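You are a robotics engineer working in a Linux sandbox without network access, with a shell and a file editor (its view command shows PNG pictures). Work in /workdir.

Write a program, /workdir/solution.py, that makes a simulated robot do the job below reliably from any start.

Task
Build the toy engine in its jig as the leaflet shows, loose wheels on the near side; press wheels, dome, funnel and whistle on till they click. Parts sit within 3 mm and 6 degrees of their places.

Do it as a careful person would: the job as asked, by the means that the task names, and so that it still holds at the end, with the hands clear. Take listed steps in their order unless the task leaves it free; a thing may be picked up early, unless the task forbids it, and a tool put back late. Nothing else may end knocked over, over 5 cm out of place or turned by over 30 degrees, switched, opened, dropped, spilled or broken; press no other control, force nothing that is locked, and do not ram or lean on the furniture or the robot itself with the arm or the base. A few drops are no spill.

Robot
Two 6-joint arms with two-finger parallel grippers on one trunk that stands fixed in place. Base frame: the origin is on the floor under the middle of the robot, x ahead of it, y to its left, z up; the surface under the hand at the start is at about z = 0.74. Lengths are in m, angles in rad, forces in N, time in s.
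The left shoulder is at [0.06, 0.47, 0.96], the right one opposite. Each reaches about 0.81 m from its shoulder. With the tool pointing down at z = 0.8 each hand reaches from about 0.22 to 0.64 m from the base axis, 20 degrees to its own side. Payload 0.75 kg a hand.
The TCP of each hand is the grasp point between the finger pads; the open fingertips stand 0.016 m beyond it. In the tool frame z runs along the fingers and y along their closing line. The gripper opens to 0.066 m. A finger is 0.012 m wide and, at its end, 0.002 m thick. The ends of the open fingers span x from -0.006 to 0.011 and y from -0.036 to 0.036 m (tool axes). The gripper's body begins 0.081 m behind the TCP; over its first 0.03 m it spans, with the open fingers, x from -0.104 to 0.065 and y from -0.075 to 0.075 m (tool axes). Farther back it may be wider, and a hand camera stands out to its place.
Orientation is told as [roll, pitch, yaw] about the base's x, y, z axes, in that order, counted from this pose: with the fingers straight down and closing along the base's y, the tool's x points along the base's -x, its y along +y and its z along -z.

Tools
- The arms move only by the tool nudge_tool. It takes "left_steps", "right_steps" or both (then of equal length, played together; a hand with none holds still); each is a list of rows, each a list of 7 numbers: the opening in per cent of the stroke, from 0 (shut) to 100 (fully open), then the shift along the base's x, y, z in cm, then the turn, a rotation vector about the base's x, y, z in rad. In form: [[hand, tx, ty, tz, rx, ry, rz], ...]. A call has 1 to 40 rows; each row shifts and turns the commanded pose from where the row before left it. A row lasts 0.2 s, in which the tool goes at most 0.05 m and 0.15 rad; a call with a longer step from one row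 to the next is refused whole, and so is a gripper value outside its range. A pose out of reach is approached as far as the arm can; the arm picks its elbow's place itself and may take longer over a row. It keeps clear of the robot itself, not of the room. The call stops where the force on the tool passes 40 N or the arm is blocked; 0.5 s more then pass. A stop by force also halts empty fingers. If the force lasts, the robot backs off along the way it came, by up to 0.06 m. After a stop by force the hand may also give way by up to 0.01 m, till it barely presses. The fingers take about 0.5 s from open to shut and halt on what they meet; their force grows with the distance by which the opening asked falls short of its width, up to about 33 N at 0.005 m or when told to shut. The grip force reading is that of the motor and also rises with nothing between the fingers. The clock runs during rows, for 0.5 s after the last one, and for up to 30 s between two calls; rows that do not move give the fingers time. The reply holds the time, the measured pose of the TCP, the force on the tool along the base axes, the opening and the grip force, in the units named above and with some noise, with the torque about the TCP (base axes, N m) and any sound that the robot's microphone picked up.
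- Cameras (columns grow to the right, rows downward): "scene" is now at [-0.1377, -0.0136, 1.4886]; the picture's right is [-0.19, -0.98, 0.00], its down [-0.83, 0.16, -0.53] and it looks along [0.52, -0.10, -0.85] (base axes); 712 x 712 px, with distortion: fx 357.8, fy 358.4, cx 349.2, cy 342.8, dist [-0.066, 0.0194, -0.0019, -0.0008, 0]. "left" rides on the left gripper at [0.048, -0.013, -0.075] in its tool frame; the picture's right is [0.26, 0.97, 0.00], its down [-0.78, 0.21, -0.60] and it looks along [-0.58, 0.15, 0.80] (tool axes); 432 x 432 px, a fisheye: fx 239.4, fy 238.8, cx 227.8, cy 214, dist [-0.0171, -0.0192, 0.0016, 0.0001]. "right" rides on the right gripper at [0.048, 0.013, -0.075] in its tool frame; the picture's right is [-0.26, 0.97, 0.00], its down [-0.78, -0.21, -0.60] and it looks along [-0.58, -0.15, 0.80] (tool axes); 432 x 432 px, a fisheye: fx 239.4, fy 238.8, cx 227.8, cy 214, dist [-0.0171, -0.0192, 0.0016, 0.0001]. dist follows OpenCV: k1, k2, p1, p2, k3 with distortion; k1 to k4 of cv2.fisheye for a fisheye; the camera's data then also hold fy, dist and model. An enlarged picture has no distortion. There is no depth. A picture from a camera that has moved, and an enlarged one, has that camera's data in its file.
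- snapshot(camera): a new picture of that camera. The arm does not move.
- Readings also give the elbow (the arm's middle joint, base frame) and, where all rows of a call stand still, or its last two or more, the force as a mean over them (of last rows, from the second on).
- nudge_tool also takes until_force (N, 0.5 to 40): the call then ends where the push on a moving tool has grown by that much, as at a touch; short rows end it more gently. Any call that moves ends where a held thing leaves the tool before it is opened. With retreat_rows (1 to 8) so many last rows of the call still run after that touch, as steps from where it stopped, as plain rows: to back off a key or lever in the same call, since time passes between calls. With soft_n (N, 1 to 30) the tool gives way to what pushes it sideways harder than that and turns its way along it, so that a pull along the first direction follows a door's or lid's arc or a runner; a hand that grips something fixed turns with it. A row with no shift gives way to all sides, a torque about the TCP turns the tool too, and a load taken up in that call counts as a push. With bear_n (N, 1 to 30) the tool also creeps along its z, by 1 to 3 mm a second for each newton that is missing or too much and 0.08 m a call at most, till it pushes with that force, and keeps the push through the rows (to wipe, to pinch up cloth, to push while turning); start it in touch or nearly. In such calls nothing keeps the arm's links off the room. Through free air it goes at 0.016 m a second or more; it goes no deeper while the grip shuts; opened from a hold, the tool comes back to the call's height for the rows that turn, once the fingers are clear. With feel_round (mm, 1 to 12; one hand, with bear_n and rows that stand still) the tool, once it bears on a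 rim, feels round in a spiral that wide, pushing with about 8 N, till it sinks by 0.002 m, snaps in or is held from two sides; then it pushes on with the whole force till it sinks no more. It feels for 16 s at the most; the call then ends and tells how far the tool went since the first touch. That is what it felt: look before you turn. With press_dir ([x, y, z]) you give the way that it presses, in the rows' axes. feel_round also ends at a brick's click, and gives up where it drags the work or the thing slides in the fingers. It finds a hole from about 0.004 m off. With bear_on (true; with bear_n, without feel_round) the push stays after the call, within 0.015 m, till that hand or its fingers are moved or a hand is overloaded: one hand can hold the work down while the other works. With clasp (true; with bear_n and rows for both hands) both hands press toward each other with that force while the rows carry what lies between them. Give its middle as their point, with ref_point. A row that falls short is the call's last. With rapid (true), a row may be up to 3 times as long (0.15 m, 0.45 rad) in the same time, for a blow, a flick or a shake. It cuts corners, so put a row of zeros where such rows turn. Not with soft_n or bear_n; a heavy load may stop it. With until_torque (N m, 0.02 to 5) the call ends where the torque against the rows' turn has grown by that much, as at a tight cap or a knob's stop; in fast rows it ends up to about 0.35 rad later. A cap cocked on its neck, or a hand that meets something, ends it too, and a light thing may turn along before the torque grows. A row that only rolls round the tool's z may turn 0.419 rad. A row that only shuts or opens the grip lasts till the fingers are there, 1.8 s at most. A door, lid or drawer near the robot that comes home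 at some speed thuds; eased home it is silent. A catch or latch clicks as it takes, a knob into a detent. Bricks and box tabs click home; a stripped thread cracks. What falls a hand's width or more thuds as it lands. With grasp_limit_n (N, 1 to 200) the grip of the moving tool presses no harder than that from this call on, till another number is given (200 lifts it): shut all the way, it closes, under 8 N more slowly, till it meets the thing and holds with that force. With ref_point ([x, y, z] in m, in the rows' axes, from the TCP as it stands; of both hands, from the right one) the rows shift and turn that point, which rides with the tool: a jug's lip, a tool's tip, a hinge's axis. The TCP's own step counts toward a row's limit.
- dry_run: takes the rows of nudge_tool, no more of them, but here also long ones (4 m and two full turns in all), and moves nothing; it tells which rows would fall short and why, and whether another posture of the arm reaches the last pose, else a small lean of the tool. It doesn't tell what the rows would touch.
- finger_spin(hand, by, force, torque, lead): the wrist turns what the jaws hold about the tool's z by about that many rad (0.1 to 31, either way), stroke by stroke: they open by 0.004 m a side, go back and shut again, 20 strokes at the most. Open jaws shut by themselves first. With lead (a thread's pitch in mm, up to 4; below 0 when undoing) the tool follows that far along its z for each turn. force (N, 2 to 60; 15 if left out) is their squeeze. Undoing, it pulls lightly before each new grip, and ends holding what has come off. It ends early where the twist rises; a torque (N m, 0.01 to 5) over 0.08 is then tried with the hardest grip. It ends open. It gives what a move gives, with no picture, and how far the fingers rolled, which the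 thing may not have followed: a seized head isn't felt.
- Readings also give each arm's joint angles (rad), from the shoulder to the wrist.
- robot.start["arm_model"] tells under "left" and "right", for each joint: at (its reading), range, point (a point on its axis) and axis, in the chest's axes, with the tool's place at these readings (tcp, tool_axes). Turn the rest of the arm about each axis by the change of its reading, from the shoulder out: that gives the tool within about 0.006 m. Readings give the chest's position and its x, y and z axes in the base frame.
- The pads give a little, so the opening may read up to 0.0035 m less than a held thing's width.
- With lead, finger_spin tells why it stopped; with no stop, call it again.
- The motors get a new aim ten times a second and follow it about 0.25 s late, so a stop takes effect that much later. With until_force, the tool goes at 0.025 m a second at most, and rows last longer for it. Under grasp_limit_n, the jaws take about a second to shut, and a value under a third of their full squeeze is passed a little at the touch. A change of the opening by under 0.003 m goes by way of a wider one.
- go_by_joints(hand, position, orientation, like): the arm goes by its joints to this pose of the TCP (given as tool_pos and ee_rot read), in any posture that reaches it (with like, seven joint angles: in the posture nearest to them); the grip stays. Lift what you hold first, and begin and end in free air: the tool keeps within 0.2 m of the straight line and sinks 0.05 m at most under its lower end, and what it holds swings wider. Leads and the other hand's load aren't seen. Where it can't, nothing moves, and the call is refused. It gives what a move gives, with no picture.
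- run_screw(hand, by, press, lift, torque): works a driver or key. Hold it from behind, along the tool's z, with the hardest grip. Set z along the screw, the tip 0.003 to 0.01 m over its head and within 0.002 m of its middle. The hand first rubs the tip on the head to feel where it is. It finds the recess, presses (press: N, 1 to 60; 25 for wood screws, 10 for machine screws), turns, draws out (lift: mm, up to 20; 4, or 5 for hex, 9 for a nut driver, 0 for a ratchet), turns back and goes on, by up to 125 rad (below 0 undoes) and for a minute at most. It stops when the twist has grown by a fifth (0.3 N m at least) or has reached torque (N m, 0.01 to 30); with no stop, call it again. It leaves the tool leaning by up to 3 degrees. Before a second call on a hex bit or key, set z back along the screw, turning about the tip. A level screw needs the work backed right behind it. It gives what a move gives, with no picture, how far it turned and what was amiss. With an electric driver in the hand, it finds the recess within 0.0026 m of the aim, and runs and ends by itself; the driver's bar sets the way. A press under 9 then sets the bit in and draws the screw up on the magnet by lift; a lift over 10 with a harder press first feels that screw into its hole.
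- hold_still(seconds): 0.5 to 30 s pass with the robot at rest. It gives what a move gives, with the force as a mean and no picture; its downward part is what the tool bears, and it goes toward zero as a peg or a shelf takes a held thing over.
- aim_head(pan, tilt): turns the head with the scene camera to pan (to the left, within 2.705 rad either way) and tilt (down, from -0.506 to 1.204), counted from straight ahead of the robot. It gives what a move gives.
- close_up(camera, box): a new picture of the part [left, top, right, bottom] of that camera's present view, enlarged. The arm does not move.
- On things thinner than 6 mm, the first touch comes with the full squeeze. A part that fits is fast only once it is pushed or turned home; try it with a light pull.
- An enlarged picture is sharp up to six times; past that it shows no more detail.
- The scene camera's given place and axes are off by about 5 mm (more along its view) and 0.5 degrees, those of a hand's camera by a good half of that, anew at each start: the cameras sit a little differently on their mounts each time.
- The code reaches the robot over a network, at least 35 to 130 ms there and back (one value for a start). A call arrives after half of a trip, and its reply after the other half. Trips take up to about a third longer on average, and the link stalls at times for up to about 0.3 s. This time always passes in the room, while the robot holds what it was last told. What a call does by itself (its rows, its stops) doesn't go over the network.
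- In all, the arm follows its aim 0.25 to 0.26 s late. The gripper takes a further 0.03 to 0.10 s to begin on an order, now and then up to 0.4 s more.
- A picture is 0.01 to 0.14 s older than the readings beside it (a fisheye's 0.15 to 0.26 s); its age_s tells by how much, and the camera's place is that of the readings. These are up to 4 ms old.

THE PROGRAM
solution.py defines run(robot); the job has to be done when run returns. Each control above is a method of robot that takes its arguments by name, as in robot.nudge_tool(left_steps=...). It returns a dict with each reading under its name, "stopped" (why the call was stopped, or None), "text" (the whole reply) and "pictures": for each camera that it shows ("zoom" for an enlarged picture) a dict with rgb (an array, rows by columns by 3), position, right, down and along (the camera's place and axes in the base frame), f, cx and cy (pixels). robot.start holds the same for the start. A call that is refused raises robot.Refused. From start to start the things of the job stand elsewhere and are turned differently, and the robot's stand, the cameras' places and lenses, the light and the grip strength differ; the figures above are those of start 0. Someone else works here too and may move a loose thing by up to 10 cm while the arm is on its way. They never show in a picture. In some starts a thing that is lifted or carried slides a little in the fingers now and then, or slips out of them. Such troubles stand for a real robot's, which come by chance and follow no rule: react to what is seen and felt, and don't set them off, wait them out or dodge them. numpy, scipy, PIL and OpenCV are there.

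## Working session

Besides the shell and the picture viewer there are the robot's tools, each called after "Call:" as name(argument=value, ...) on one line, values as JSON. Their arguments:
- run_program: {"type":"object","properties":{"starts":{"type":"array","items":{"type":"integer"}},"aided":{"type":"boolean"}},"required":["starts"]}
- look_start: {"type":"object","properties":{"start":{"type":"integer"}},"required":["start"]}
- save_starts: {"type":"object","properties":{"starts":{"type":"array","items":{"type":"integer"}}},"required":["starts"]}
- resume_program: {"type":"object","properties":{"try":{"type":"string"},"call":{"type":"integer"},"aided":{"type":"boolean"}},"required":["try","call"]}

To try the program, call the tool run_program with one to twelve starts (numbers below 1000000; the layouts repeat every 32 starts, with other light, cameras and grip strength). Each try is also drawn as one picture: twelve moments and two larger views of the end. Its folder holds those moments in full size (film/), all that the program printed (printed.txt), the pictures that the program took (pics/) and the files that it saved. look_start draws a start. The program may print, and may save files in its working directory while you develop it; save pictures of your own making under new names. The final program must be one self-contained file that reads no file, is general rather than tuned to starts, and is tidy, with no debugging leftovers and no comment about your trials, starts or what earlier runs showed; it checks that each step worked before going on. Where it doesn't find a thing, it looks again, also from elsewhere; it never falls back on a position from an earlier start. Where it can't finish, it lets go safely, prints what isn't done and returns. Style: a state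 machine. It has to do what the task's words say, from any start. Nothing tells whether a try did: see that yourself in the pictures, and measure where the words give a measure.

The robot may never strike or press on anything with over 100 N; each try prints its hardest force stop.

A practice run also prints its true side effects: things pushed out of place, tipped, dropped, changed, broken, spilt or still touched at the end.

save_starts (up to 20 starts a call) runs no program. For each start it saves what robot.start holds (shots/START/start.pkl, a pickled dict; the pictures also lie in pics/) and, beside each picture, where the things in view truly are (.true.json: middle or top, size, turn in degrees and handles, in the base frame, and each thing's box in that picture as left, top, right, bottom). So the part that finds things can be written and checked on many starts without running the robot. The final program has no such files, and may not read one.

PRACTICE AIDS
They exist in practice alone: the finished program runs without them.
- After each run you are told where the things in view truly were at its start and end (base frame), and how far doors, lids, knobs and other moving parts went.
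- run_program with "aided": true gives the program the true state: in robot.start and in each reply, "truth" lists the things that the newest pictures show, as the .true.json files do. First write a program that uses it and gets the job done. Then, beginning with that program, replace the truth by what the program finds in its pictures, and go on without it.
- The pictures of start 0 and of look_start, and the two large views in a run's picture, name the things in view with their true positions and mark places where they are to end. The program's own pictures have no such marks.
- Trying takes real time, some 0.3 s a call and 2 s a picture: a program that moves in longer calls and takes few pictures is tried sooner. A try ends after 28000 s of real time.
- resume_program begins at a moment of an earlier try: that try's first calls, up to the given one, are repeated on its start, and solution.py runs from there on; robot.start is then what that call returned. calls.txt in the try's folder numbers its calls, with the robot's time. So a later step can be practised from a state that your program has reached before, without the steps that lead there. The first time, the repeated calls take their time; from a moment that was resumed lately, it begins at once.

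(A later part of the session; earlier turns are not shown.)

```bash
cd /workdir && cat src/f_world.py src/h_eyes.py
```

```text
# ----------------------------------------------------------------------------- the table

class Thing:
    """One part, where it is believed to be.

    On the engine it has the step that put it there, and it is home once it has clicked or is known to be right down."""

    def __init__(self, kind, place, step=None):
        self.kind, self.pose, self.step, self.home, self.relays, self.presses = kind, place, step, False, 0, 0

    @property
    def bodies(self):
        return self.kind.bodies(self.pose)

    @property
    def middle(self):
        return apply(self.pose, self.kind.middle)

    @property
    def upright(self):
        return (abs(self.pose[2, 2]) if self.kind.flips else self.pose[2, 2]) > 0.95

    @property
    def propped(self):
        """Whether it lies as it only can when it leans on something."""
        ups = (self.pose @ self.kind.symmetries)[:, 2, :3]
        return max((ups @ rest[2, :3]).max() for rest in self.kind.rests) < (0.99 if self.kind.round else 0.998)

    def doubt(self, shift, height, turn):
        """Its likely motions on the table; one that leans may also tilt."""
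        tilt = turn * self.propped
        return spread_of((shift, shift, max(height, 0.01 * tilt)), (tilt, tilt, 0 if self.kind.round and self.upright and not tilt else turn))


class World:
    """The jig, the leaflet and the parts that have been found."""

    def __init__(self):
        self.jig, self.leaflet, self.things = None, None, []

    def fixtures(self):
        leaflet = [] if self.leaflet is None else [Body(LEAFLET, self.leaflet, "white")]
        return [Body(STAND, np.eye(4), "black")] + leaflet

    def engine(self, without=None):
        return [Body(JIG, self.jig, "wood")] + [body for thing in self.things if thing.step and thing is not without
                                                for body in thing.bodies]

    def engine_before(self, step):
        """The engine as it will stand when a step's turn has come."""
        return [Body(JIG, self.jig, "wood")] + [body for done in STEPS[:STEPS.index(step)] for body in done.kind.bodies(self.jig @ done.place)]

    def part_of(self, step):
        return next((thing for thing in self.things if thing.step is step), None)

    def in_line(self, kind, step):
        """The part of a kind that is on the engine in line with a step's place."""
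        return first(thing for thing in self.things if thing.kind is kind and thing.step and thing.step.y == step.y)

    @property
    def next_step(self):
        return next(filter(self.lacks, STEPS), None)

    def lacks(self, step):
        return self.part_of(step) is None

    def loose_things(self):
        return [thing for thing in self.things if not thing.step]

    def unsecured(self):
        """The parts on the engine that are not home yet, axles last."""
        return sorted((thing for thing in self.things if thing.step and not thing.home), key=lambda thing: (thing.kind is AXLE, abs(thing.step.y)))

    def loose(self, without=None):
        return [body for thing in self.loose_things() if thing is not without for body in thing.bodies]

    def bodies(self, without=None):
        return self.fixtures() + self.engine(without) + self.loose(without)

    def missing(self):
        """The kinds of the parts that have not been found, one entry a part."""
        return list((Counter(step.kind for step in STEPS) - Counter(thing.kind for thing in self.things)).elements())

    def mat_points(self):
        return self.jig[:3, 3] + np.mgrid[-0.2:0.2:0.008, -0.55:0.55:0.008, 0:1].reshape(3, -1).T


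class Ground:
    """Views from one eye, laid flat on a stretch of the table, in which parts are found by their colours."""

    STEP = 1.5 * MM

    def __init__(self, views, low, high, known):
        self.views, self.eye, self.low = views, views[0].eye, np.asarray(low, float)
        rows, columns = np.mgrid[low[0]:high[0]:self.STEP, low[1]:high[1]:self.STEP]
        grid = np.stack([rows, columns, np.full(rows.shape, TABLE)], -1)
        self.open = np.zeros(rows.shape, np.uint8)
        self.chances = {colour: np.zeros(rows.shape, np.float32) for colour in COLOURS[1:]}
        for view in views:
            pixels = view.project(grid)
            fresh = view.shows(pixels, 2) & (self.open == 0)
            self.open[fresh] = 1
            for colour, chance in self.chances.items():
                chance[fresh] = sample(view.chance(colour), pixels[fresh])
        self.guesses = {}
        self.cover(known)

    def cells(self, points):
        """The column and row on which the eye sees each point."""
        drop = np.maximum(self.eye[2] - points[:, 2:], 0.01)
        return ((self.eye + (points - self.eye) * (self.eye[2] - TABLE) / drop)[:, :2] - self.low)[:, ::-1] / self.STEP

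    def paint(self, canvas, body, value, origin=(0, 0)):
        for corners in body.shape.corners:
            outline = cv2.convexHull(((self.cells(apply(body.pose, corners)) - origin) * 8).round().astype(np.int32))
            cv2.fillConvexPoly(canvas, outline, value, shift=3)

    def cover(self, bodies):
        """Leaves out what these bodies hide."""
        hidden = np.zeros_like(self.open)
        for body in bodies:
            self.paint(hidden, body, 1)
        self.open &= 1 - cv2.dilate(hidden, np.ones((3, 3), np.uint8))

    def hidden(self, thing):
        """Whether most of a part would not show."""
        mask = np.zeros_like(self.open)
        for body in thing.bodies:
            self.paint(mask, body, 1)
        return (mask & self.open).sum() <= 0.5 * mask.sum()

    def patches(self, colour):
        mask = cv2.morphologyEx((self.chances[colour] > 0.5) * self.open, cv2.MORPH_OPEN, np.ones((3, 3), np.uint8))
        return [tuple(stats) for stats in cv2.connectedComponentsWithStats(mask)[2][1:] if 35 < stats[4] < 30000]

    def fit(self, kind, place, patch):
        """Slides the part's silhouette over a patch. Gives the area explained, its share of the whole, and the pose."""
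        cells = self.cells(apply(place, kind.corners))
        origin = np.floor(cells.min(0)) - 4
        labels = np.zeros((np.ceil(cells.max(0)) + 5 - origin).astype(int)[::-1], np.uint8)
        for label, body in enumerate(kind.bodies(place), 1):
            self.paint(labels, body, label, origin)
        around = cv2.dilate(labels, np.ones((7, 7), np.uint8)).astype(bool) & (labels == 0)
        margin = np.maximum(np.array(labels.shape[::-1]) - patch[2:4], 0) + 5
        corner, size = np.array(patch[:2]) - margin, np.array(patch[2:4]) + 2 * margin

        def window(image):
            return cv2.warpAffine(image, np.c_[np.eye(2), -corner], tuple(map(int, size)), flags=cv2.INTER_NEAREST)

        def slide(image, template):
            return cv2.matchTemplate(image, template.astype(np.float32), cv2.TM_CCORR)

        seen = window(self.open).astype(np.float32)
        gain = -slide(seen * window(self.chances[kind.colour]), around)
        for label, (_, colour) in enumerate(kind.pieces, 1):
            gain += slide(seen * (1.7 * window(self.chances[colour]) - 0.7), labels == label)
        _, best, _, at = cv2.minMaxLoc(gain)
        share = best / max(slide(seen, labels > 0)[at[::-1]], 0.5 * np.count_nonzero(labels))
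        nearer = 1 - kind.height / 2 / (self.eye[2] - TABLE)
        return best, share, shifted(place, np.r_[(corner + at - origin)[::-1] * self.STEP * nearer, 0])

    def guess(self, kind, patch, fallen):
        """The best fit to a patch for each way that the part can lie, the best first; standing is likelier."""
        if (kind, patch, fallen) not in self.guesses:
            centre = np.r_[self.low + (np.array(patch[:2]) + np.array(patch[2:4]) / 2)[::-1] * self.STEP, TABLE]
            centre[:2] += (self.eye - centre)[:2] * kind.height / 2 / (self.eye[2] - TABLE)
            count = 6 if kind is CAB else 30 if kind is PLATE else 12
            upright, fits = [0] if kind.round else np.arange(count) * 2 * np.pi / kind.turns / count, []
            for k, lie in enumerate(kind.lies if fallen else kind.lies[:1]):
                places = [pose(centre, rot(Z * yaw)) @ lie for yaw in (np.arange(24) * np.pi / 12 if k else upright)]
                area, share, place = self.fit(kind, max((self.fit(kind, place, patch) for place in places), key=lambda fit: fit[0])[2], patch)
                fits.append((area * (0.9 if k else 1), share, place))
            self.guesses[kind, patch, fallen] = sorted(fits, key=lambda fit: -fit[0])
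        return self.guesses[kind, patch, fallen]

    def match(self, thing, hiders):
        views = [view for view in self.views if view.shows(view.project(thing.middle), -20)]
        return Match(views or self.views, thing.bodies, hiders, thing.middle, thing.doubt(3 * MM, 0, 0.1))

    def confirms(self, thing, hiders):
        """Whether a part still lies where it was."""
        match = self.match(thing, hiders)
        return match.score > 0.62 and np.abs(match.amounts).max() < 2.5

    def find(self, kinds, hiders, fallen=False):
        """The parts of these kinds that show, best explained first, each confirmed by its edges."""
        kinds, found, refused = list(kinds), [], set()
        while True:
            guesses = [(*self.guess(kind, patch, fallen)[0][:2], kind, patch) for kind in dict.fromkeys(kinds)
                       for patch in self.patches(kind.colour) if (kind, patch) not in refused]
            guesses = [guess for guess in guesses if guess[1] > 0.3]
            if not guesses:
                return found
            most, _, kind, patch = max(guesses, key=lambda guess: guess[0] * guess[1])
            things = [Thing(kind, place) for area, _, place in self.guess(kind, patch, fallen) if area > 0.6 * most]
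            matches = [(self.match(thing, hiders + [body for other in found for body in other.bodies]), thing) for thing in things]
            match, thing = max(matches, key=lambda pair: pair[0].score + 0.06 * pair[1].upright - 0.06 * pair[1].propped)
            if match.score < 0.62:
                refused.add((kind, patch))
                continue
            thing.pose = match.motion @ thing.pose
            found.append(thing)
            kinds.remove(kind)
            self.cover(thing.bodies)


# ----------------------------------------------------------------------------- seeing

class Bore:
    """A wheel seen so closely that it hides everything but what shows through its hole."""

    colour, margin = "wood", 0.0

    def __init__(self, place):
        self.pose = place

    def hides(self, eye, points, skin=0):
        eye, points = apply(inv(self.pose), eye), apply(inv(self.pose), points)
        crossings = [eye + (points - eye) * ((depth - eye[2]) / (points - eye)[:, 2:]).clip(0, 1) for depth in (0.7 * MM, 11.3 * MM)]
        return np.linalg.norm(np.array(crossings)[..., :2], axis=-1).max(0) > 4.15 * MM


class Eyes:
    """Keeps the world up to date with the head camera and the hands' cameras."""

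    def __init__(self, link, world):
        self.link, self.world, self.mats = link, world, {}

    def head_view(self):
        view = View(self.link.call("snapshot", camera="scene")["pictures"]["scene"])
        view.balance(self.world.mat_points())
        return view

    def enlarged(self, camera, whole, point, radius):
        """A camera's enlarged view of a ball about a point."""
        half = np.clip(whole.focal[0] * radius / norm(point - whole.eye), 36, whole.size.min() / 2)
        u, v = whole.project(point).clip(half, whole.size - half)
        box = [int(u - half), int(v - half), int(u + half), int(v + half)]
        view = View(self.link.call("close_up", camera=camera, box=box)["pictures"]["zoom"])
        view.pose, view.mat, view.fingers = whole.pose @ inv(whole.given) @ view.pose, whole.mat, whole.fingers
        if camera == "scene":
            view.balance(self.world.mat_points(), whole.mat)
        return view

    def find_jig(self):
        """Finds the jig where the head looks, and the leaflet behind it. Tells whether the jig was there."""
        world, ahead = self.world, 0.7 * self.link.readings["head pan, tilt"][0]
        world.jig = pose((0.48, ahead, TABLE))
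        whole = self.head_view()
        for offset in (0, 0.08, -0.08, 0.18, -0.18):
            world.jig = pose((0.48, ahead + offset, TABLE))
            world.jig = Match([whole], world.engine(), [], world.jig[:3, 3], spread_of((0.05, 0.05, 0), (0, 0, 0.03))).motion @ world.jig
            close = self.enlarged("scene", whole, world.jig[:3, 3] + Z * 0.05, 0.19)
            match = Match([close], world.engine(), [], world.jig[:3, 3], spread_of((0.005, 0.005, 0), (0, 0, 0.02)))
            if match.score > 0.6:
                world.jig = match.motion @ world.jig
                break
        else:
            return False
        guesses = [shifted(world.jig, np.array([x, y, 0])) for x in (0.2, 0.3) for y in (-0.07, 0.07)]
        matches = [(Match([whole], [Body(LEAFLET, guess, "white")], world.engine(), guess[:3, 3],
                          spread_of((0.04, 0.04, 0), (0, 0, 0.15))), guess) for guess in guesses]
        match, guess = max(matches, key=lambda pair: pair[0].score)
        world.leaflet = match.motion @ guess
        return True

    def survey(self, fallen):
        """Checks each loose part with the head camera, and looks for those that are not where they were."""
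        world, whole, jig = self.world, self.head_view(), self.world.jig[:3, 3]
        if fallen:
            self.review(whole)
        views = [self.enlarged("scene", whole, np.array([x, jig[1] + y, TABLE]), radius)
                 for x, radius in ((0.63, 0.25), (0.36, 0.26)) for y in (0, 0.38, -0.38)]
        ground = Ground(views, jig[:2] - (0.245, 0.62), jig[:2] + (0.37, 0.62), world.fixtures() + world.engine())
        unseen = [thing for thing in world.loose_things() if ground.hidden(thing)]
        gone = [thing for thing in world.loose_things() if thing not in unseen and not ground.confirms(thing, world.bodies(thing))]
        world.things = [thing for thing in world.things if thing not in gone + unseen]
        ground.cover(world.loose())
        for thing in ground.find(world.missing(), world.bodies(), fallen):
            thing.relays = max([other.relays for other in gone if other.kind is thing.kind], default=0)
            if not any(other.kind is thing.kind and norm(other.middle - thing.middle) < 0.025 for other in unseen):
                world.things.append(thing)
        for thing in unseen:
            if thing.kind in world.missing() and all(norm(thing.middle - other.middle) > 0.02 for other in world.things):
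                world.things.append(thing)

    def engine_view(self, whole):
        """The head camera's enlarged view of the engine, laid onto the jig."""
        world = self.world
        view = self.enlarged("scene", whole, world.jig[:3, 3] + Z * 0.07, 0.15)
        match = Match([view], world.engine()[:1], world.engine()[1:] + world.loose(), world.jig[:3, 3] + Z * 0.04, spread_of(4 * MM, 0.008))
        if match.score > 0.5:
            view.pose = inv(match.motion) @ view.pose
        return view

    def review(self, whole):
        """Sees whether the parts that are not home are still on the engine, and whether a lost one fell into its place."""
        world, step, view = self.world, self.world.next_step, self.engine_view(whole)
        if step and step.kind in world.missing():
            world.things.append(Thing(step.kind, world.jig @ step.place, step))
        for thing in world.unsecured():
            if not (thing.kind is AXLE and world.in_line(WHEEL, thing.step) or self.sight_seated(view, thing)):
                world.things.remove(thing)

    def hand_view(self, arm):
        self.link.call("hold_still", seconds=0.5)
        arm.read()
        view = View(self.link.call("snapshot", camera=arm.hand)["pictures"][arm.hand])
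        view.ride(arm)
        view.balance(self.world.mat_points(), self.mats.get(arm.hand))
        self.mats[arm.hand] = view.mat
        return view

    def sight_engine(self, arm, view, without=None):
        """Matches the engine and learns from it. Gives the motion from where it is believed to be to where it is seen."""
        doubt = 2 * arm.calibration.camera_doubt(arm.hand, arm.q) + np.diag(np.repeat([0.8 * MM, 0.003], 3) ** 2)
        match = Match([view], self.world.engine(without), view.fingers + self.world.loose() + (without.bodies if without else []),
                      view.eye, np.linalg.cholesky(doubt))
        if match.score < 0.55 or match.count < 40:
            return None
        seen = inv(match.motion) @ view.pose
        arm.calibration.add_sighting(arm.hand, arm.q, seen, match.covariance)
        view.ride(arm)
        return view.pose @ inv(seen)

    @staticmethod
    def sight_fingers(arm, view):
        """Learns the camera's mount from how it sees the fingers."""
        view.pose = arm.calibration.mount(arm.hand)
        match = Match([view], finger_bodies(np.eye(4), arm.gap), [], view.eye, spread_of(3 * MM, 0.005))
        if match.score > 0.6:
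            arm.calibration.add_mount(arm.hand, inv(match.motion) @ view.pose, match.covariance)

    def locate(self, view, thing, spread, least=0.62, farthest=np.inf):
        """Matches a part where it is believed to be. Tells whether it was there."""
        match = Match([view], thing.bodies, view.fingers + self.world.bodies(thing), thing.middle, spread)
        if match.score < least or match.count < 12 or np.abs(match.amounts).max() > farthest:
            return False
        thing.pose = match.motion @ thing.pose
        return True

    def sight_seated(self, view, thing):
        """Matches a part on the engine, in its place or short of it. Tells whether it was there."""
        if thing.kind is AXLE:
            return self.sight_axle(view, thing, 0.55 if view.fisheye else 0.68)
        place, entry = self.world.jig @ thing.step.place, self.world.jig[:3, :3] @ thing.step.entry
        spreads = [(2, 0.6, 0.8)] if thing.kind is WHEEL else [(1.3, 0.8, 1.5), (1.3, 0.8, 7)]
        seen = any(self.locate(view, thing, spread_of(np.array(spread) * MM, 0), 0.6, farthest=3.5) for spread in spreads)
        thing.pose = shifted(thing.pose, np.cross(entry, np.cross(entry, thing.middle - apply(place, thing.kind.middle))))
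        return seen

    def locate_loose(self, arm, view, thing, shift, turn):
        height = np.sqrt(arm.calibration.camera_doubt(arm.hand, arm.q)[2, 2] + (0.5 * MM) ** 2)
        return self.locate(view, thing, thing.doubt(shift, height, turn))

    def search(self, view, point, radius, kinds, fallen, without=None):
        """The parts of some kinds that a hand's view shows about a point, beside those that are known."""
        known = view.fingers + self.world.bodies(without)
        return Ground([view], point[:2] - radius, point[:2] + radius, known).find(kinds, known, fallen)

    def sight_held(self, view, load):
        """Matches the part in the fingers, as it was taken or as it has slid since. Tells whether it was there."""
        tool, kind = load.arm.tool, load.thing.kind
        place = tool @ inv(load.taken)

        def match(slide, swing, tilt):
            spread = np.kron(np.eye(2), tool[:3, :3]) @ spread_of((slide, 0.4 * MM, slide), (tilt, swing, tilt))
            if kind is AXLE:
                spread[:3] -= 0.9 * np.outer(place[:3, 2], place[:3, 2]) @ spread[:3]
            return Match([view], kind.bodies(place), view.fingers + self.world.bodies(load.thing),
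                         apply(tool, (PAD_MIDDLE, 0, FINGERTIP - 3 * MM)), spread, plain=kind is AXLE)

        least, steady = 0.45 if kind is AXLE else 0.6, match(0.5 * MM, 0.008, 0.005)
        slid = max((match(*sizes) for sizes in ((1.5 * MM, 0.03, 0.015), (5 * MM, 0.2, 0.02))),
                   key=lambda option: option.score) if steady.score < 0.85 else steady
        best = slid if slid.score > (steady.score + 0.15 if steady.score > least else least + 0.05) else steady
        if best.score > (least if kind is AXLE or best is not steady else 0.85):
            load.hold = inv(best.motion @ place) @ tool
            load.taken = load.taken if best is steady else load.hold
        return best.score > least

    def sight_axle(self, view, axle, least):
        """Matches an axle's shaft in its slot, where it tips over the chassis' far edge. Tells whether it was there."""
        motions = np.array([[0.6 * MM, 0, 0, 0, 0, 0], [0.7 * MM, 0, 0, 0, 0.045, 0], [0, 0.4 * MM, 0, 0, 0, 0],
                            [0, 0, 0, 0, 0, 0.01], [0, 0, 0.2 * MM, 0, 0, 0]]).T
        match = Match([view], axle.bodies[1:], view.fingers + self.world.bodies(axle),
                      apply(self.world.jig, (0.02, axle.step.y, 0.028)), np.kron(np.eye(2), self.world.jig[:3, :3]) @ motions, plain=True)
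        if match.score > least:
            axle.pose = match.motion @ axle.pose
        return match.score > least

    def sight_through_wheel(self, load, axle):
        """Matches the held wheel's hole and the axle's end that shows in it. Tells whether that end was there."""
        view = self.enlarged(load.arm.hand, self.hand_view(load.arm), apply(load.place, WHEEL.middle), 0.013)
        hole = Match([view], [Body(WHEEL_FACE, load.place, "red")], [], load.place[:3, 3], spread_of(0.6 * MM, 0), plain=True)
        if hole.score > 0.5:
            load.hold = inv(hole.motion @ load.place) @ load.arm.tool
        end = Match([view], axle.bodies[1:], [Bore(load.place)], apply(axle.pose, Z * AXLE.height),
                    spread_of((0.2 * MM, 0.8 * MM, 1.2 * MM), 0), plain=True)
        if end.score > 0.4:
            axle.pose = end.motion @ axle.pose
        return end.score > 0.4
```

```bash
cd /workdir && cat src/g_plan.py
```

```text
# ----------------------------------------------------------------------------- planning

PARKING = {hand: pose((0.25, side * 0.55, 1.12), DOWN) for hand, side in zip(HANDS, (1, -1))}
LEANS = (0, 12, 24, 30, 36, 45, 54, 63, 78, 90, 102, 117, 126, 135, 145, 160, 180)
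BACK = pose(-Z * 0.03)
LIFT = 0.04
FOREARM_CLUSTER = Cluster([Body(Shape().box((-35, 35), (-35, 35), (-300, 0)), np.eye(4))])


def hand_bodies(tool, gap):
    return finger_bodies(tool, gap) + [Body(PALM, tool)]


@functools.cache
def hand_cluster(gap_in_mm):
    return Cluster(hand_bodies(np.eye(4), gap_in_mm * MM))


@functools.cache
def finger_cluster(side):
    return Cluster([Body(FINGERS[side], np.eye(4))])


@functools.cache
def part_cluster(kind):
    return Cluster(kind.bodies(np.eye(4)))


HAND_CORNERS = hand_cluster(50).corners[ConvexHull(hand_cluster(50).corners).vertices]


class Grasp:
    """Where the hand is in a part's frame, how wide it is on its way there, and how wide once it lets go."""

    def __init__(self, tool, width, opening, lean=0.0, cost=0.0):
        self.tool, self.width, self.opening, self.lean, self.cost = tool, width, opening, lean, cost
        self.release = min(opening, max(width + 4 * MM, opening - 7 * MM))

    @property
    def sliding(self):
        """The same grasp where the table bears the part's weight."""
        return Grasp(self.tool, self.width, self.opening, self.lean)

    def slid(self, tool):
        return Grasp(tool, self.width, self.opening, self.lean, self.cost)


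def grasp_at(kind, grip, lean, skew=0.0, roll=0.0):
    """A grip taken with the hand leaning about the closing line; None unless just the pads touch the part."""
    part, across = part_cluster(kind), np.cross(grip.closing, Z)
    askew = rot(Z * skew) @ rot(across * roll)
    closing, along = askew @ grip.closing, askew @ rot(grip.closing * lean) @ -Z
    turn = np.c_[np.cross(closing, along), closing, along]
    point = grip.point(lean) + Z * (len(grip.band) - 1) * grip.width / 2 * abs(np.tan(roll))
    tool = pose(point - turn @ (PAD_MIDDLE, 0, FINGERTIP - grip.depth), turn)

    def clear(gap, back):
        return part.clearance(hand_cluster(round(gap / MM)), tool @ pose(-Z * back), 0.01) > 1.4 * MM

    def touches(side):
        return part.clearance(finger_cluster(side), shifted(tool, Z * 2 * MM) @ pose(Y * side * (grip.width / 2 - 3 * MM)), 0.01) < 0

    openings = np.minimum(grip.width + np.array([11, 18, 25]) * MM, FULL_GAP)
    opening = next((gap for gap in openings if all(clear(gap - 2 * MM, back) for back in (0, 0.008, 0.018, 0.03))), None)
    if opening and (all(map(touches, FINGERS)) if skew or roll else clear(grip.width + 4 * MM, 0)):
        return Grasp(tool, grip.width, opening, lean, grip.cost + 3 * np.hypot(skew, roll))


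@functools.cache
def grasps_of(kind):
    leans = {side * lean for lean in LEANS for side in (1, -1) if lean < (110 if kind.flips else 180)} | {0 if kind.flips else 180}
    rolls = (0, 18 * DEG, -18 * DEG) if kind in (BOILER, SMOKEBOX) else (0,)
    return list(filter(None, (grasp_at(kind, grip, lean * DEG, 0, roll) for grip in kind.grips for lean in sorted(leans) for roll in rolls
                              if not roll or grip.closing is Y)))


@functools.cache
def askew_grasps_of(kind):
    """Grasps that are not square to the part's faces: good enough to fetch it from the edge of the reach."""
    skews, rolls = ((0, 9, -9), (0, 5.5, -5.5)) if kind is PLATE else ((0, 14, -14, 26, -26), (0, 10, -10, 24, -24))
    angles = itertools.product((24, -24, 36, -36, 45, -45, 54, -54), skews[:1 if kind.round else None], rolls)
    return list(filter(None, (grasp_at(kind, grip, *np.radians(turns)) for turns in angles for grip in kind.grips
                              if 0 < np.hypot(*turns[1:]) < 30)))


def strain(q):
    """A cost for postures near the joints' limits or with a stretched elbow; infinite out of reach."""
    room = np.minimum(q - JOINT_RANGE[0], JOINT_RANGE[1] - q) - (0.12, 0.025, 0.27, 0.12, 0.1, 0.12)
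    cost = (np.maximum(0, 1 - room / (0.3, 0.12, 0.5, 0.8, 0.35, 0.6)) ** 2) @ (1, 1, 4, 1, 1.5, 1)
    return np.where((room > 0).all(-1), cost + 0.05 * np.abs(q[..., 5]), np.inf)


def lean_costs(tools):
    """A cost for a leaning hand; infinite where it lies nearly flat or touches the table."""
    lean = np.arccos(np.clip(-tools[..., 2, 2], -1, 1))
    height = (tools[..., 2, :3] @ HAND_CORNERS.T).min(-1) + tools[..., 2, 3] - TABLE
    return np.where((lean < 72 * DEG) & (height > 1.1 * MM), (lean / 0.8) ** 2, np.inf)


def posture_costs(arm, tools, lift):
    """What poses of the hand cost on a bare table, if it also has to get to where the lift takes it."""
    costs = lean_costs(tools)
    possible = np.isfinite(costs)
    costs[possible] += np.maximum(strain(arm.reach(tools[possible])), 0.5 * strain(arm.reach(pose(lift) @ tools[possible])))
    return costs


class Choice:
    """A pose of a part at which an arm can hold it with a grasp."""

    def __init__(self, cost, arm, grasp, place):
        self.cost, self.arm, self.grasp, self.place = cost, arm, grasp, place
        self.tool = place @ grasp.tool


class Options:
    """The ways to hold a part at one of some poses, by pairs of an arm and a grasp.

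    Each pair has a cheap lower bound on its cost; its clearance is only worked out when asked for."""

    def __init__(self, planner, pairs, places, lift, fitting):
        self.planner, self.pairs, self.places, self.lift, self.fitting = planner, pairs, places, lift, fitting
        self.costs = np.array([[grasp.cost / 2] * len(places) for _, grasp in pairs])
        for arm in planner.arms:
            if own := [k for k, pair in enumerate(pairs) if pair[0] is arm]:
                self.costs[own] += posture_costs(arm, places @ np.array([[pairs[k][1].tool] for k in own]), lift)
        self.bounds, self.choices = self.costs.min(1), {}

    def sweep(self, choice):
        """The hand's gap and its poses at the part, on its way back, and on its way in from the side."""
        tools = [choice.tool, choice.tool @ BACK] + ([] if self.lift[2] else [shifted(choice.tool, self.lift)])
        return choice.grasp.release if self.fitting else choice.grasp.opening, tools

    def best(self, k):
        if k not in self.choices:
            (arm, grasp), best = self.pairs[k], Choice(np.inf, *self.pairs[k], self.places[0])
            for i in np.argsort(self.costs[k]):
                if self.costs[k, i] >= best.cost:
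                    break
                choice = Choice(self.costs[k, i], arm, grasp, self.places[i])
                choice.cost += self.planner.crowding(arm, *self.sweep(choice))
                best = min(best, choice, key=lambda option: option.cost)
            self.choices[k] = best
        return self.choices[k]

    def ranked(self, count, extra=0.0):
        """The best few choices, each with its cost plus the extra one of its pair."""
        found, extra = [], np.broadcast_to(extra, self.bounds.shape)
        for k in np.argsort(self.bounds + extra):
            if self.bounds[k] + extra[k] >= (found[count - 1][0] if len(found) >= count else np.inf):
                break
            if np.isfinite(self.best(k).cost):
                found = sorted(found + [(self.best(k).cost + extra[k], k)])
        return [self.best(k) for _, k in found[:count]]

    def least(self):
        return min([choice.cost for choice in self.ranked(1)], default=np.inf)

    def takes(self, kind, rest):
        """The best few choices with which the part could be set down in a rest."""
        tools = pose(Z * TABLE) @ rest @ kind.symmetries @ np.array([[grasp.tool] for _, grasp in self.pairs])
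        return self.ranked(10, lean_costs(tools).min(1))


class Plan:
    """A part is to be picked and then fitted for a step, or slid against a part that is to be raked out, or else set down."""

    def __init__(self, cost, thing, pick, put, step=None, raked=None):
        self.cost, self.thing, self.pick, self.put, self.step, self.raked = cost, thing, pick, put, step, raked


def cheapest(options):
    return min((option for option in options if option and np.isfinite(option.cost)), key=lambda option: option.cost, default=None)


class Planner:
    """Chooses grasps, places and ways among some bodies that stand on the table."""

    def __init__(self, world, arms, bodies):
        self.world, self.arms, self.obstacles = world, arms, Cluster(bodies)

    def clearance(self, arm, cluster, q, limit):
        """How far the hand and the forearm keep from things, and how high the hand's lowest point is."""
        tool = arm.calibration.tool(arm.hand, q)
        forearm = pose(tool[:3, 3] - tool[:3, 2] * HAND_LENGTH, about_z(q[0]) @ about_y(q[1] + q[2]))
        room = self.obstacles.clearance(cluster, tool, limit)
        if forearm[2, 3] < TABLE + 0.3:
            room = min(room, self.obstacles.clearance(FOREARM_CLUSTER, forearm, limit))
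        return room, (cluster.corners @ tool[2, :3]).min() + tool[2, 3] - TABLE

    def crowding(self, arm, gap, tools):
        """What it costs that things come near the hand in these poses; infinite if they touch."""
        room = 0.01
        for q in arm.reach(np.array(tools)):
            room = self.clearance(arm, hand_cluster(round(gap / MM)), q, room)[0] if np.isfinite(q).all() else 0
            if room < 0.8 * MM:
                return np.inf
        return 3 * (1 - room / 0.01) ** 3

    def picks(self, kind, place, pairs=None):
        return Options(self, pairs or list(itertools.product(self.arms, grasps_of(kind))), place @ kind.symmetries, Z * LIFT, False)

    def fetches(self, thing):
        """The picks for setting a part down elsewhere: square ones, or askew ones if there is no other way."""
        picks = self.picks(thing.kind, thing.pose)
        if picks.least() > 6 and (askew := askew_grasps_of(thing.kind)):
            return self.picks(thing.kind, thing.pose, picks.pairs + list(itertools.product(self.arms, askew)))
        return picks

    def fits(self, step, pairs=None):
        pairs = pairs or list(itertools.product(self.arms, grasps_of(step.kind)))
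        places = pose(Z * step.short) @ self.world.jig @ step.place @ step.kind.symmetries
        options = Options(self, pairs, places, step.entry * (step.catches[0] + 0.012 - step.short), True)
        if step.kind is WHEEL:
            options.bounds += [0 if 20 * DEG < grasp.lean < 40 * DEG else np.inf for _, grasp in pairs]
        return options

    def spots(self, kind, rest):
        """Poses at which a part can be set down clear of everything else, and what their crowding costs."""
        grid = self.world.jig[:3, 3] + np.mgrid[-0.2:0.2:0.02, -0.45:0.46:0.025, 0:1].reshape(3, -1).T
        radius = np.linalg.norm(apply(rest, kind.corners)[:, :2], axis=1).max()
        room = np.min([self.obstacles.distances(grid + Z * height) for height in (0.004, 0.11)], axis=0) - radius
        turns = [pose(rotation=rot(Z * yaw)) @ rest for yaw in np.arange(12) * np.pi / 6]
        turns = turns[:1] if kind.round and abs(rest[2, 2]) > 0.99 else turns
        free = np.flatnonzero((room > (-0.07 if kind is PLATE else 0.018)) & (grid[:, 0] > 0.25))
        free = free[::len(free) * len(turns) // 2500 + 1]
        return (np.array([pose(grid[k]) @ turn for k in free for turn in turns]).reshape(-1, 4, 4),
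                np.repeat(2 * (1 - room[free].clip(0, 0.07) / 0.07) ** 2, len(turns)))

    def relay(self, thing, takes, onward, rest):
        """A plan that sets the part down in a rest with one of the takes, where one of the onward choices gets at it."""
        kind, legs = thing.kind, [takes] + ([onward] if onward else [])
        spots, crowding = self.spots(kind, rest)
        if not takes or not len(spots):
            return None
        places = spots[:, None] @ kind.symmetries
        bounds = [np.array([end.cost + posture_costs(end.arm, places @ end.grasp.tool, Z * LIFT).min(1) for end in leg]) for leg in legs]
        totals, best = crowding + sum(bound.min(0) for bound in bounds), None
        roomy = (k for k in np.argsort(totals) if np.isfinite(totals[k]) and self.room(kind, spots[k]) > 0.014)
        for k in itertools.islice(roomy, 50):
            if best and totals[k] > best.cost - 0.1:
                break
            ways = [cheapest(Plan(leg[i].cost + at.cost, thing, leg[i], at) for i in np.argsort(bound[:, k])[:2]
                             for at in self.picks(kind, spots[k], [(leg[i].arm, leg[i].grasp)]).ranked(1))
                    for leg, bound in zip(legs, bounds)]
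            if all(ways):
                best = cheapest([best, Plan(crowding[k] + sum(way.cost for way in ways), thing, ways[0].pick, ways[0].put)])
        return best

    def direct(self, thing, puts, step=None):
        """The best plan that puts the part in place with the grasp that picks it."""
        picks, best = self.picks(thing.kind, thing.pose), None
        for k in np.argsort(picks.bounds + puts.bounds):
            if picks.bounds[k] + puts.bounds[k] >= (best.cost if best else np.inf):
                break
            if np.isfinite(picks.best(k).cost):
                best = cheapest([best, Plan(picks.best(k).cost + puts.best(k).cost, thing, picks.best(k), puts.best(k), step)])
        return best

    def room(self, kind, place):
        """How far a part at a pose keeps from things; none if its middle is too near the table's edge."""
        x, y, _ = apply(place, kind.middle) - self.world.jig[:3, 3]
        return self.obstacles.clearance(part_cluster(kind), place, 0.02) if abs(x) < 0.21 and abs(y) < 0.5 else -1.0

    def strokes(self, plate, start, thing, margin):
        """Plans that slide the footplate lengthwise from a pose, so that its end pushes a part to where it can be picked."""
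        ahead = apply(inv(start), thing.middle)
        direction, pairs = start[:3, 0] * np.sign(ahead[0]), [(arm, grasp.sliding) for arm in self.arms for grasp in grasps_of(PLATE)]
        gap = ((apply(thing.pose, thing.kind.corners) - start[:3, 3]) @ direction).min() - PLATE.corners[:, 0].max()
        shorter = np.inf
        for push in np.arange(0.04, 0.25, 0.025) if abs(ahead[1]) < 0.024 and -2 * MM < gap < 0.08 else ():
            moved, stroke = shifted(thing.pose, direction * push), direction * (gap + push)
            if min(self.room(PLATE, start), self.room(PLATE, shifted(start, stroke))) < margin or self.room(thing.kind, moved) < 2 * MM:
                return
            ends = Options(self, pairs, shifted(start, stroke) @ PLATE.symmetries, -stroke, False).ranked(1)
            if not ends:
                return
            end, fetch = ends[0], self.picks(thing.kind, moved).least()
            yield Plan(end.cost + 0.7 * fetch + 0.3 * min(shorter, 8) + 40 * abs(ahead[1]), plate,
                       Choice(end.cost, end.arm, end.grasp, shifted(end.place, -stroke)), end, raked=thing)
            shorter = fetch

    def detour(self, thing, puts):
        """The best plan that sets the part down on the way to its place, upright if one move can do that."""
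        kind, picks, onward = thing.kind, self.fetches(thing), puts.ranked(6)
        rests = kind.rests[:1] + [rest for rest in kind.rests[1:] if not thing.upright and abs(rest[2, 2] - thing.pose[2, 2]) > 0.5]
        for targets, rest in itertools.product((onward, []), rests) if onward else ():
            if relay := self.relay(thing, picks.takes(kind, rest), targets, rest):
                relay.cost += 2 + 3 * thing.relays + (0 if targets else 20)
                return relay
        return None

    def pinches(self, step):
        """The best way to pinch a wheelset: one fingertip on top of the far wheel, the other at the near hub."""
        choices = []
        for arm, lean, side in itertools.product(self.arms, np.arange(-35, 36, 5) * DEG, (1, -1)):
            turn = rot(X * lean) @ rot(-Y * 19.5 * DEG) @ rot(Z * side * np.pi / 2) @ DOWN
            tip = np.array([PAD_MIDDLE, np.sign(turn[0, 1]) * FULL_GAP / 2, FINGERTIP])
            tread = self.world.jig @ pose((0.025, step.y, AXLE_HEIGHT * MM), rot(X * lean)) @ pose(Z * 0.022)
            tool = pose(tread[:3, 3] - self.world.jig[:3, :3] @ turn @ tip, self.world.jig[:3, :3] @ turn)
            cost = posture_costs(arm, tool[None], tread[:3, 2] * 0.03)[0] + (lean / 0.6) ** 2
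            if np.isfinite(cost):
                cost += self.crowding(arm, FULL_GAP, [tool, shifted(tool, tread[:3, 2] * 0.025)])
                choices.append(Choice(cost, arm, Grasp(inv(tread) @ tool, FULL_GAP, FULL_GAP), tread))
        return cheapest(choices)

    def pokes(self, thing, hub, radius, stroke):
        """The best pose in which the shut fingers end a stroke against a part, with their tips at a radius above a hub."""
        part, options, best = Cluster(thing.bodies), [], None
        for arm, lean, tilt, quarter in itertools.product(self.arms, np.arange(-36, 37, 12) * DEG, np.arange(0, 37, 12) * DEG, range(4)):
            leaning = self.world.jig[:3, :3] @ rot(X * lean)
            turn = leaning @ rot(-Y * tilt) @ rot(Z * quarter * np.pi / 2) @ DOWN
            tool = pose(hub + leaning[:, 2] * radius - turn @ PADS, turn)
            options.append((posture_costs(arm, tool[None], Z * 0.03)[0], arm, tool))
        for cost, arm, tool in sorted(options, key=lambda option: option[0]):
            if cost >= (best.cost if best else np.inf):
                break
            backs = (back for back in np.arange(0, 0.012, 0.5 * MM)
                     if part.clearance(hand_cluster(0), shifted(tool, -unit(stroke) * back), 0.01) > 0)
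            if (back := next(backs, None)) is not None:
                end = shifted(tool, -unit(stroke) * back)
                cost += (back / 0.005) ** 2 + self.crowding(arm, 0, [end, shifted(end, -stroke), shifted(end, Z * 0.03 - stroke)])
                best = cheapest([best, Choice(cost, arm, Grasp(np.eye(4), 0, 0), end)])
        return best

    def raised(self, arm, cluster, q, level):
        """The posture in which the hand's lowest point is up at a level, drawn in as far as the reach needs."""
        tool = arm.calibration.tool(arm.hand, q)
        lift = Z * max(0, level - self.clearance(arm, cluster, q, 0)[1])
        inward = unit((SHOULDERS[arm.hand] - tool[:3, 3] + tool[:3, 2] * HAND_LENGTH) * (1, 1, 0))
        options = arm.reach(np.array([shifted(tool, lift + inward * pull) for pull in np.arange(0, 0.25, 0.01)]))
        return next((option for option in options if option[2] > min(q[2], 0.55)), q + (0, -2 * lift[2], 0, 0, 0, 0))

    def route(self, arm, cluster, goal, margin):
        """Postures that lead the hand up, over everything in between, and down to the goal."""
        def shortfall(start, end, least):
            count = int(norm((end - start) * (5, 5, 4, 2, 2, 1)) / 0.12) + 2
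            rooms = [self.clearance(arm, cluster, q, least) for q in np.linspace(start, end, count)]
            return least - min(min(room, height + 0.01) for room, height in rooms) - 2 * MM

        routes, narrow = [], [self.clearance(arm, cluster, q, margin)[0] for q in (arm.q, goal)]
        for level in (0.085, 0.13, 0.18, 0.23, 0.29):
            knots = [arm.q] + [self.raised(arm, cluster, q, level) for q in (arm.q, goal)] + [goal]
            routes.append((sum(max(0, shortfall(*leg)) for leg in zip(knots, knots[1:], (narrow[0], margin, narrow[1]))), knots[1:]))
            if routes[-1][0] == 0:
                break
        return min(routes, key=lambda route: route[0])[1]


def plan_step(world, arms, step):
    """The next thing to do for a step: fit a part, bring one into reach, or clear away what is in the way."""
    planners = {thing: Planner(world, arms, world.bodies(thing)) for thing in world.loose_things() if thing.kind is step.kind}
    best = cheapest(planner.direct(thing, planner.fits(step), step) for thing, planner in planners.items())
    for thing, planner in planners.items():
        if not best or best.cost > planner.picks(thing.kind, thing.pose).least() + planner.fits(step).least() + 3:
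            best = cheapest([best, planner.detour(thing, planner.fits(step))])
    bare = Planner(world, arms, world.fixtures() + world.engine())
    for thing, planner in planners.items():
        for options in (lambda among: among.fits(step), lambda among: among.fetches(thing))[:1 if best else 2]:
            free = options(bare)
            if options(planner).least() > free.least() + 2.5:
                gap, tools = free.sweep(free.ranked(1)[0])
                if plan := plan_clearing(world, arms, [thing], [body for tool in tools for body in hand_bodies(tool, gap)]):
                    return plan
    return best or first(plan_raking(world, arms, thing) for thing in planners if bare.fetches(thing).least() > 8)


def in_the_way(world, spared, sweep):
    """The loose parts that some bodies would touch."""
    cluster = Cluster(sweep)
    return [thing for thing in world.loose_things() if thing not in spared
            and cluster.clearance(part_cluster(thing.kind), thing.pose, 0.01) < 4 * MM]


def plan_clearing(world, arms, spared, sweep):
    """A plan that takes a loose part out of the way of some bodies."""
    shadow = [Body(body.shape, shifted(body.pose, -Z * drop)) for body in sweep for drop in (0, 0.04)]
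    return first(plan_removal(world, arms, thing, shadow) for thing in in_the_way(world, spared, sweep) if thing.relays < 3)


def plan_removal(world, arms, thing, shunned=()):
    """A plan that sets a part down where it is in nobody's way and can be picked when its turn comes."""
    picks, step = Planner(world, arms, world.bodies(thing)).fetches(thing), last_step(thing.kind)
    onward = Planner(world, arms, world.fixtures() + world.engine_before(step)).fits(step).ranked(6)
    apron = [Body(APRON, world.jig)] if any(map(world.lacks, STEPS[:6])) else []
    later = Planner(world, arms, world.bodies(thing) + world.engine_before(step) + apron + list(shunned))
    return first(later.relay(thing, picks.takes(thing.kind, rest), targets, rest) for rest in thing.kind.rests for targets in (onward, []))


def plan_unloading(world, arms, thing, take):
    """A plan that sets down a held part: so that it stands if that can be done, or else just as it hangs."""
    planner, hanging = Planner(world, arms, world.bodies(thing)), thing.kind.resting(thing.pose)
    rests = thing.kind.rests + [shifted(hanging, Z * height) for height in (0, 0.008, 0.02)]
    return first(planner.relay(thing, [take], [], rest) for rest in rests)


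def plan_raking(world, arms, thing):
    """The next thing to do so that the footplate pushes a part out of where no hand gets at it."""
    plate = first(other for other in world.loose_things() if other.kind is PLATE and other is not thing and other.upright)
    if not plate or thing.relays > 3:
        return None
    bare = Planner(world, arms, world.fixtures() + world.engine())
    stuck = [other for other in world.loose_things() if other is thing or bare.fetches(other).least() > 8]
    crowded = Planner(world, arms, world.fixtures() + world.engine() + [body for other in stuck for body in other.bodies])
    plans = [(plan.cost - 3, True, plan) for plan in bare.strokes(plate, plate.pose, thing, 2 * MM)]
    for side, turn, aside in itertools.product((1, -1), np.arange(-36, 37, 12) * DEG, (0, 0.016, -0.016)):
        line = pose(np.r_[thing.middle[:2], TABLE], rot(Z * (side * np.pi / 2 + turn)))
        starts = (line @ pose((-back, aside, 0)) for back in np.arange(0.14, 0.24, 0.01))
        if (start := next((start for start in starts if crowded.room(PLATE, start) > 0.008), None)) is not None:
            plans += [(plan.cost, False, plan) for plan in bare.strokes(plate, start, thing, 0.007)]
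    ranking = []
    for cost, ready, plan in sorted((row for row in plans if np.isfinite(row[0])), key=lambda row: row[0])[:40]:
        strokes = np.linspace(0, plan.put.place[:3, 3] - plan.pick.place[:3, 3], 5)
        sweep = [body for stroke in strokes for body in hand_bodies(shifted(plan.pick.tool, stroke), FULL_GAP)
                 + PLATE.bodies(shifted(plan.pick.place, stroke)) + thing.kind.bodies(shifted(thing.pose, stroke))]
        blockers = in_the_way(world, stuck + [plate], sweep)
        ranking.append((cost + 1.5 * len(blockers), ready, plan, sweep if blockers else None))
    planner = Planner(world, arms, world.bodies(plate))
    return first(plan_clearing(world, arms, stuck + [plate], sweep) if sweep else plan if ready
                 else first(way(plate, planner.picks(PLATE, plan.pick.place)) for way in (planner.direct, planner.detour))
                 for _, ready, plan, sweep in sorted(ranking, key=lambda row: row[0])[:12])


def plan_ahead(world, arms, step):
    """A plan that fetches a part from where the growing engine would shut it in, while the footplate is still at hand."""
    now = Planner(world, arms, world.fixtures() + world.engine())
    for thing in world.loose_things():
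        if thing.kind is not step.kind and thing.relays < 3:
            later = Planner(world, arms, world.fixtures() + world.engine_before(last_step(thing.kind))).picks(thing.kind, thing.pose).least()
            if later > 2 and later > min(now.picks(thing.kind, thing.pose).least() + 2, 8):
                plan = plan_removal(world, arms, thing) if later > 8 or not thing.relays else None
                if plan := plan or later > 8 and step.kind is PLATE and plan_raking(world, arms, thing):
                    return plan
    return None
```

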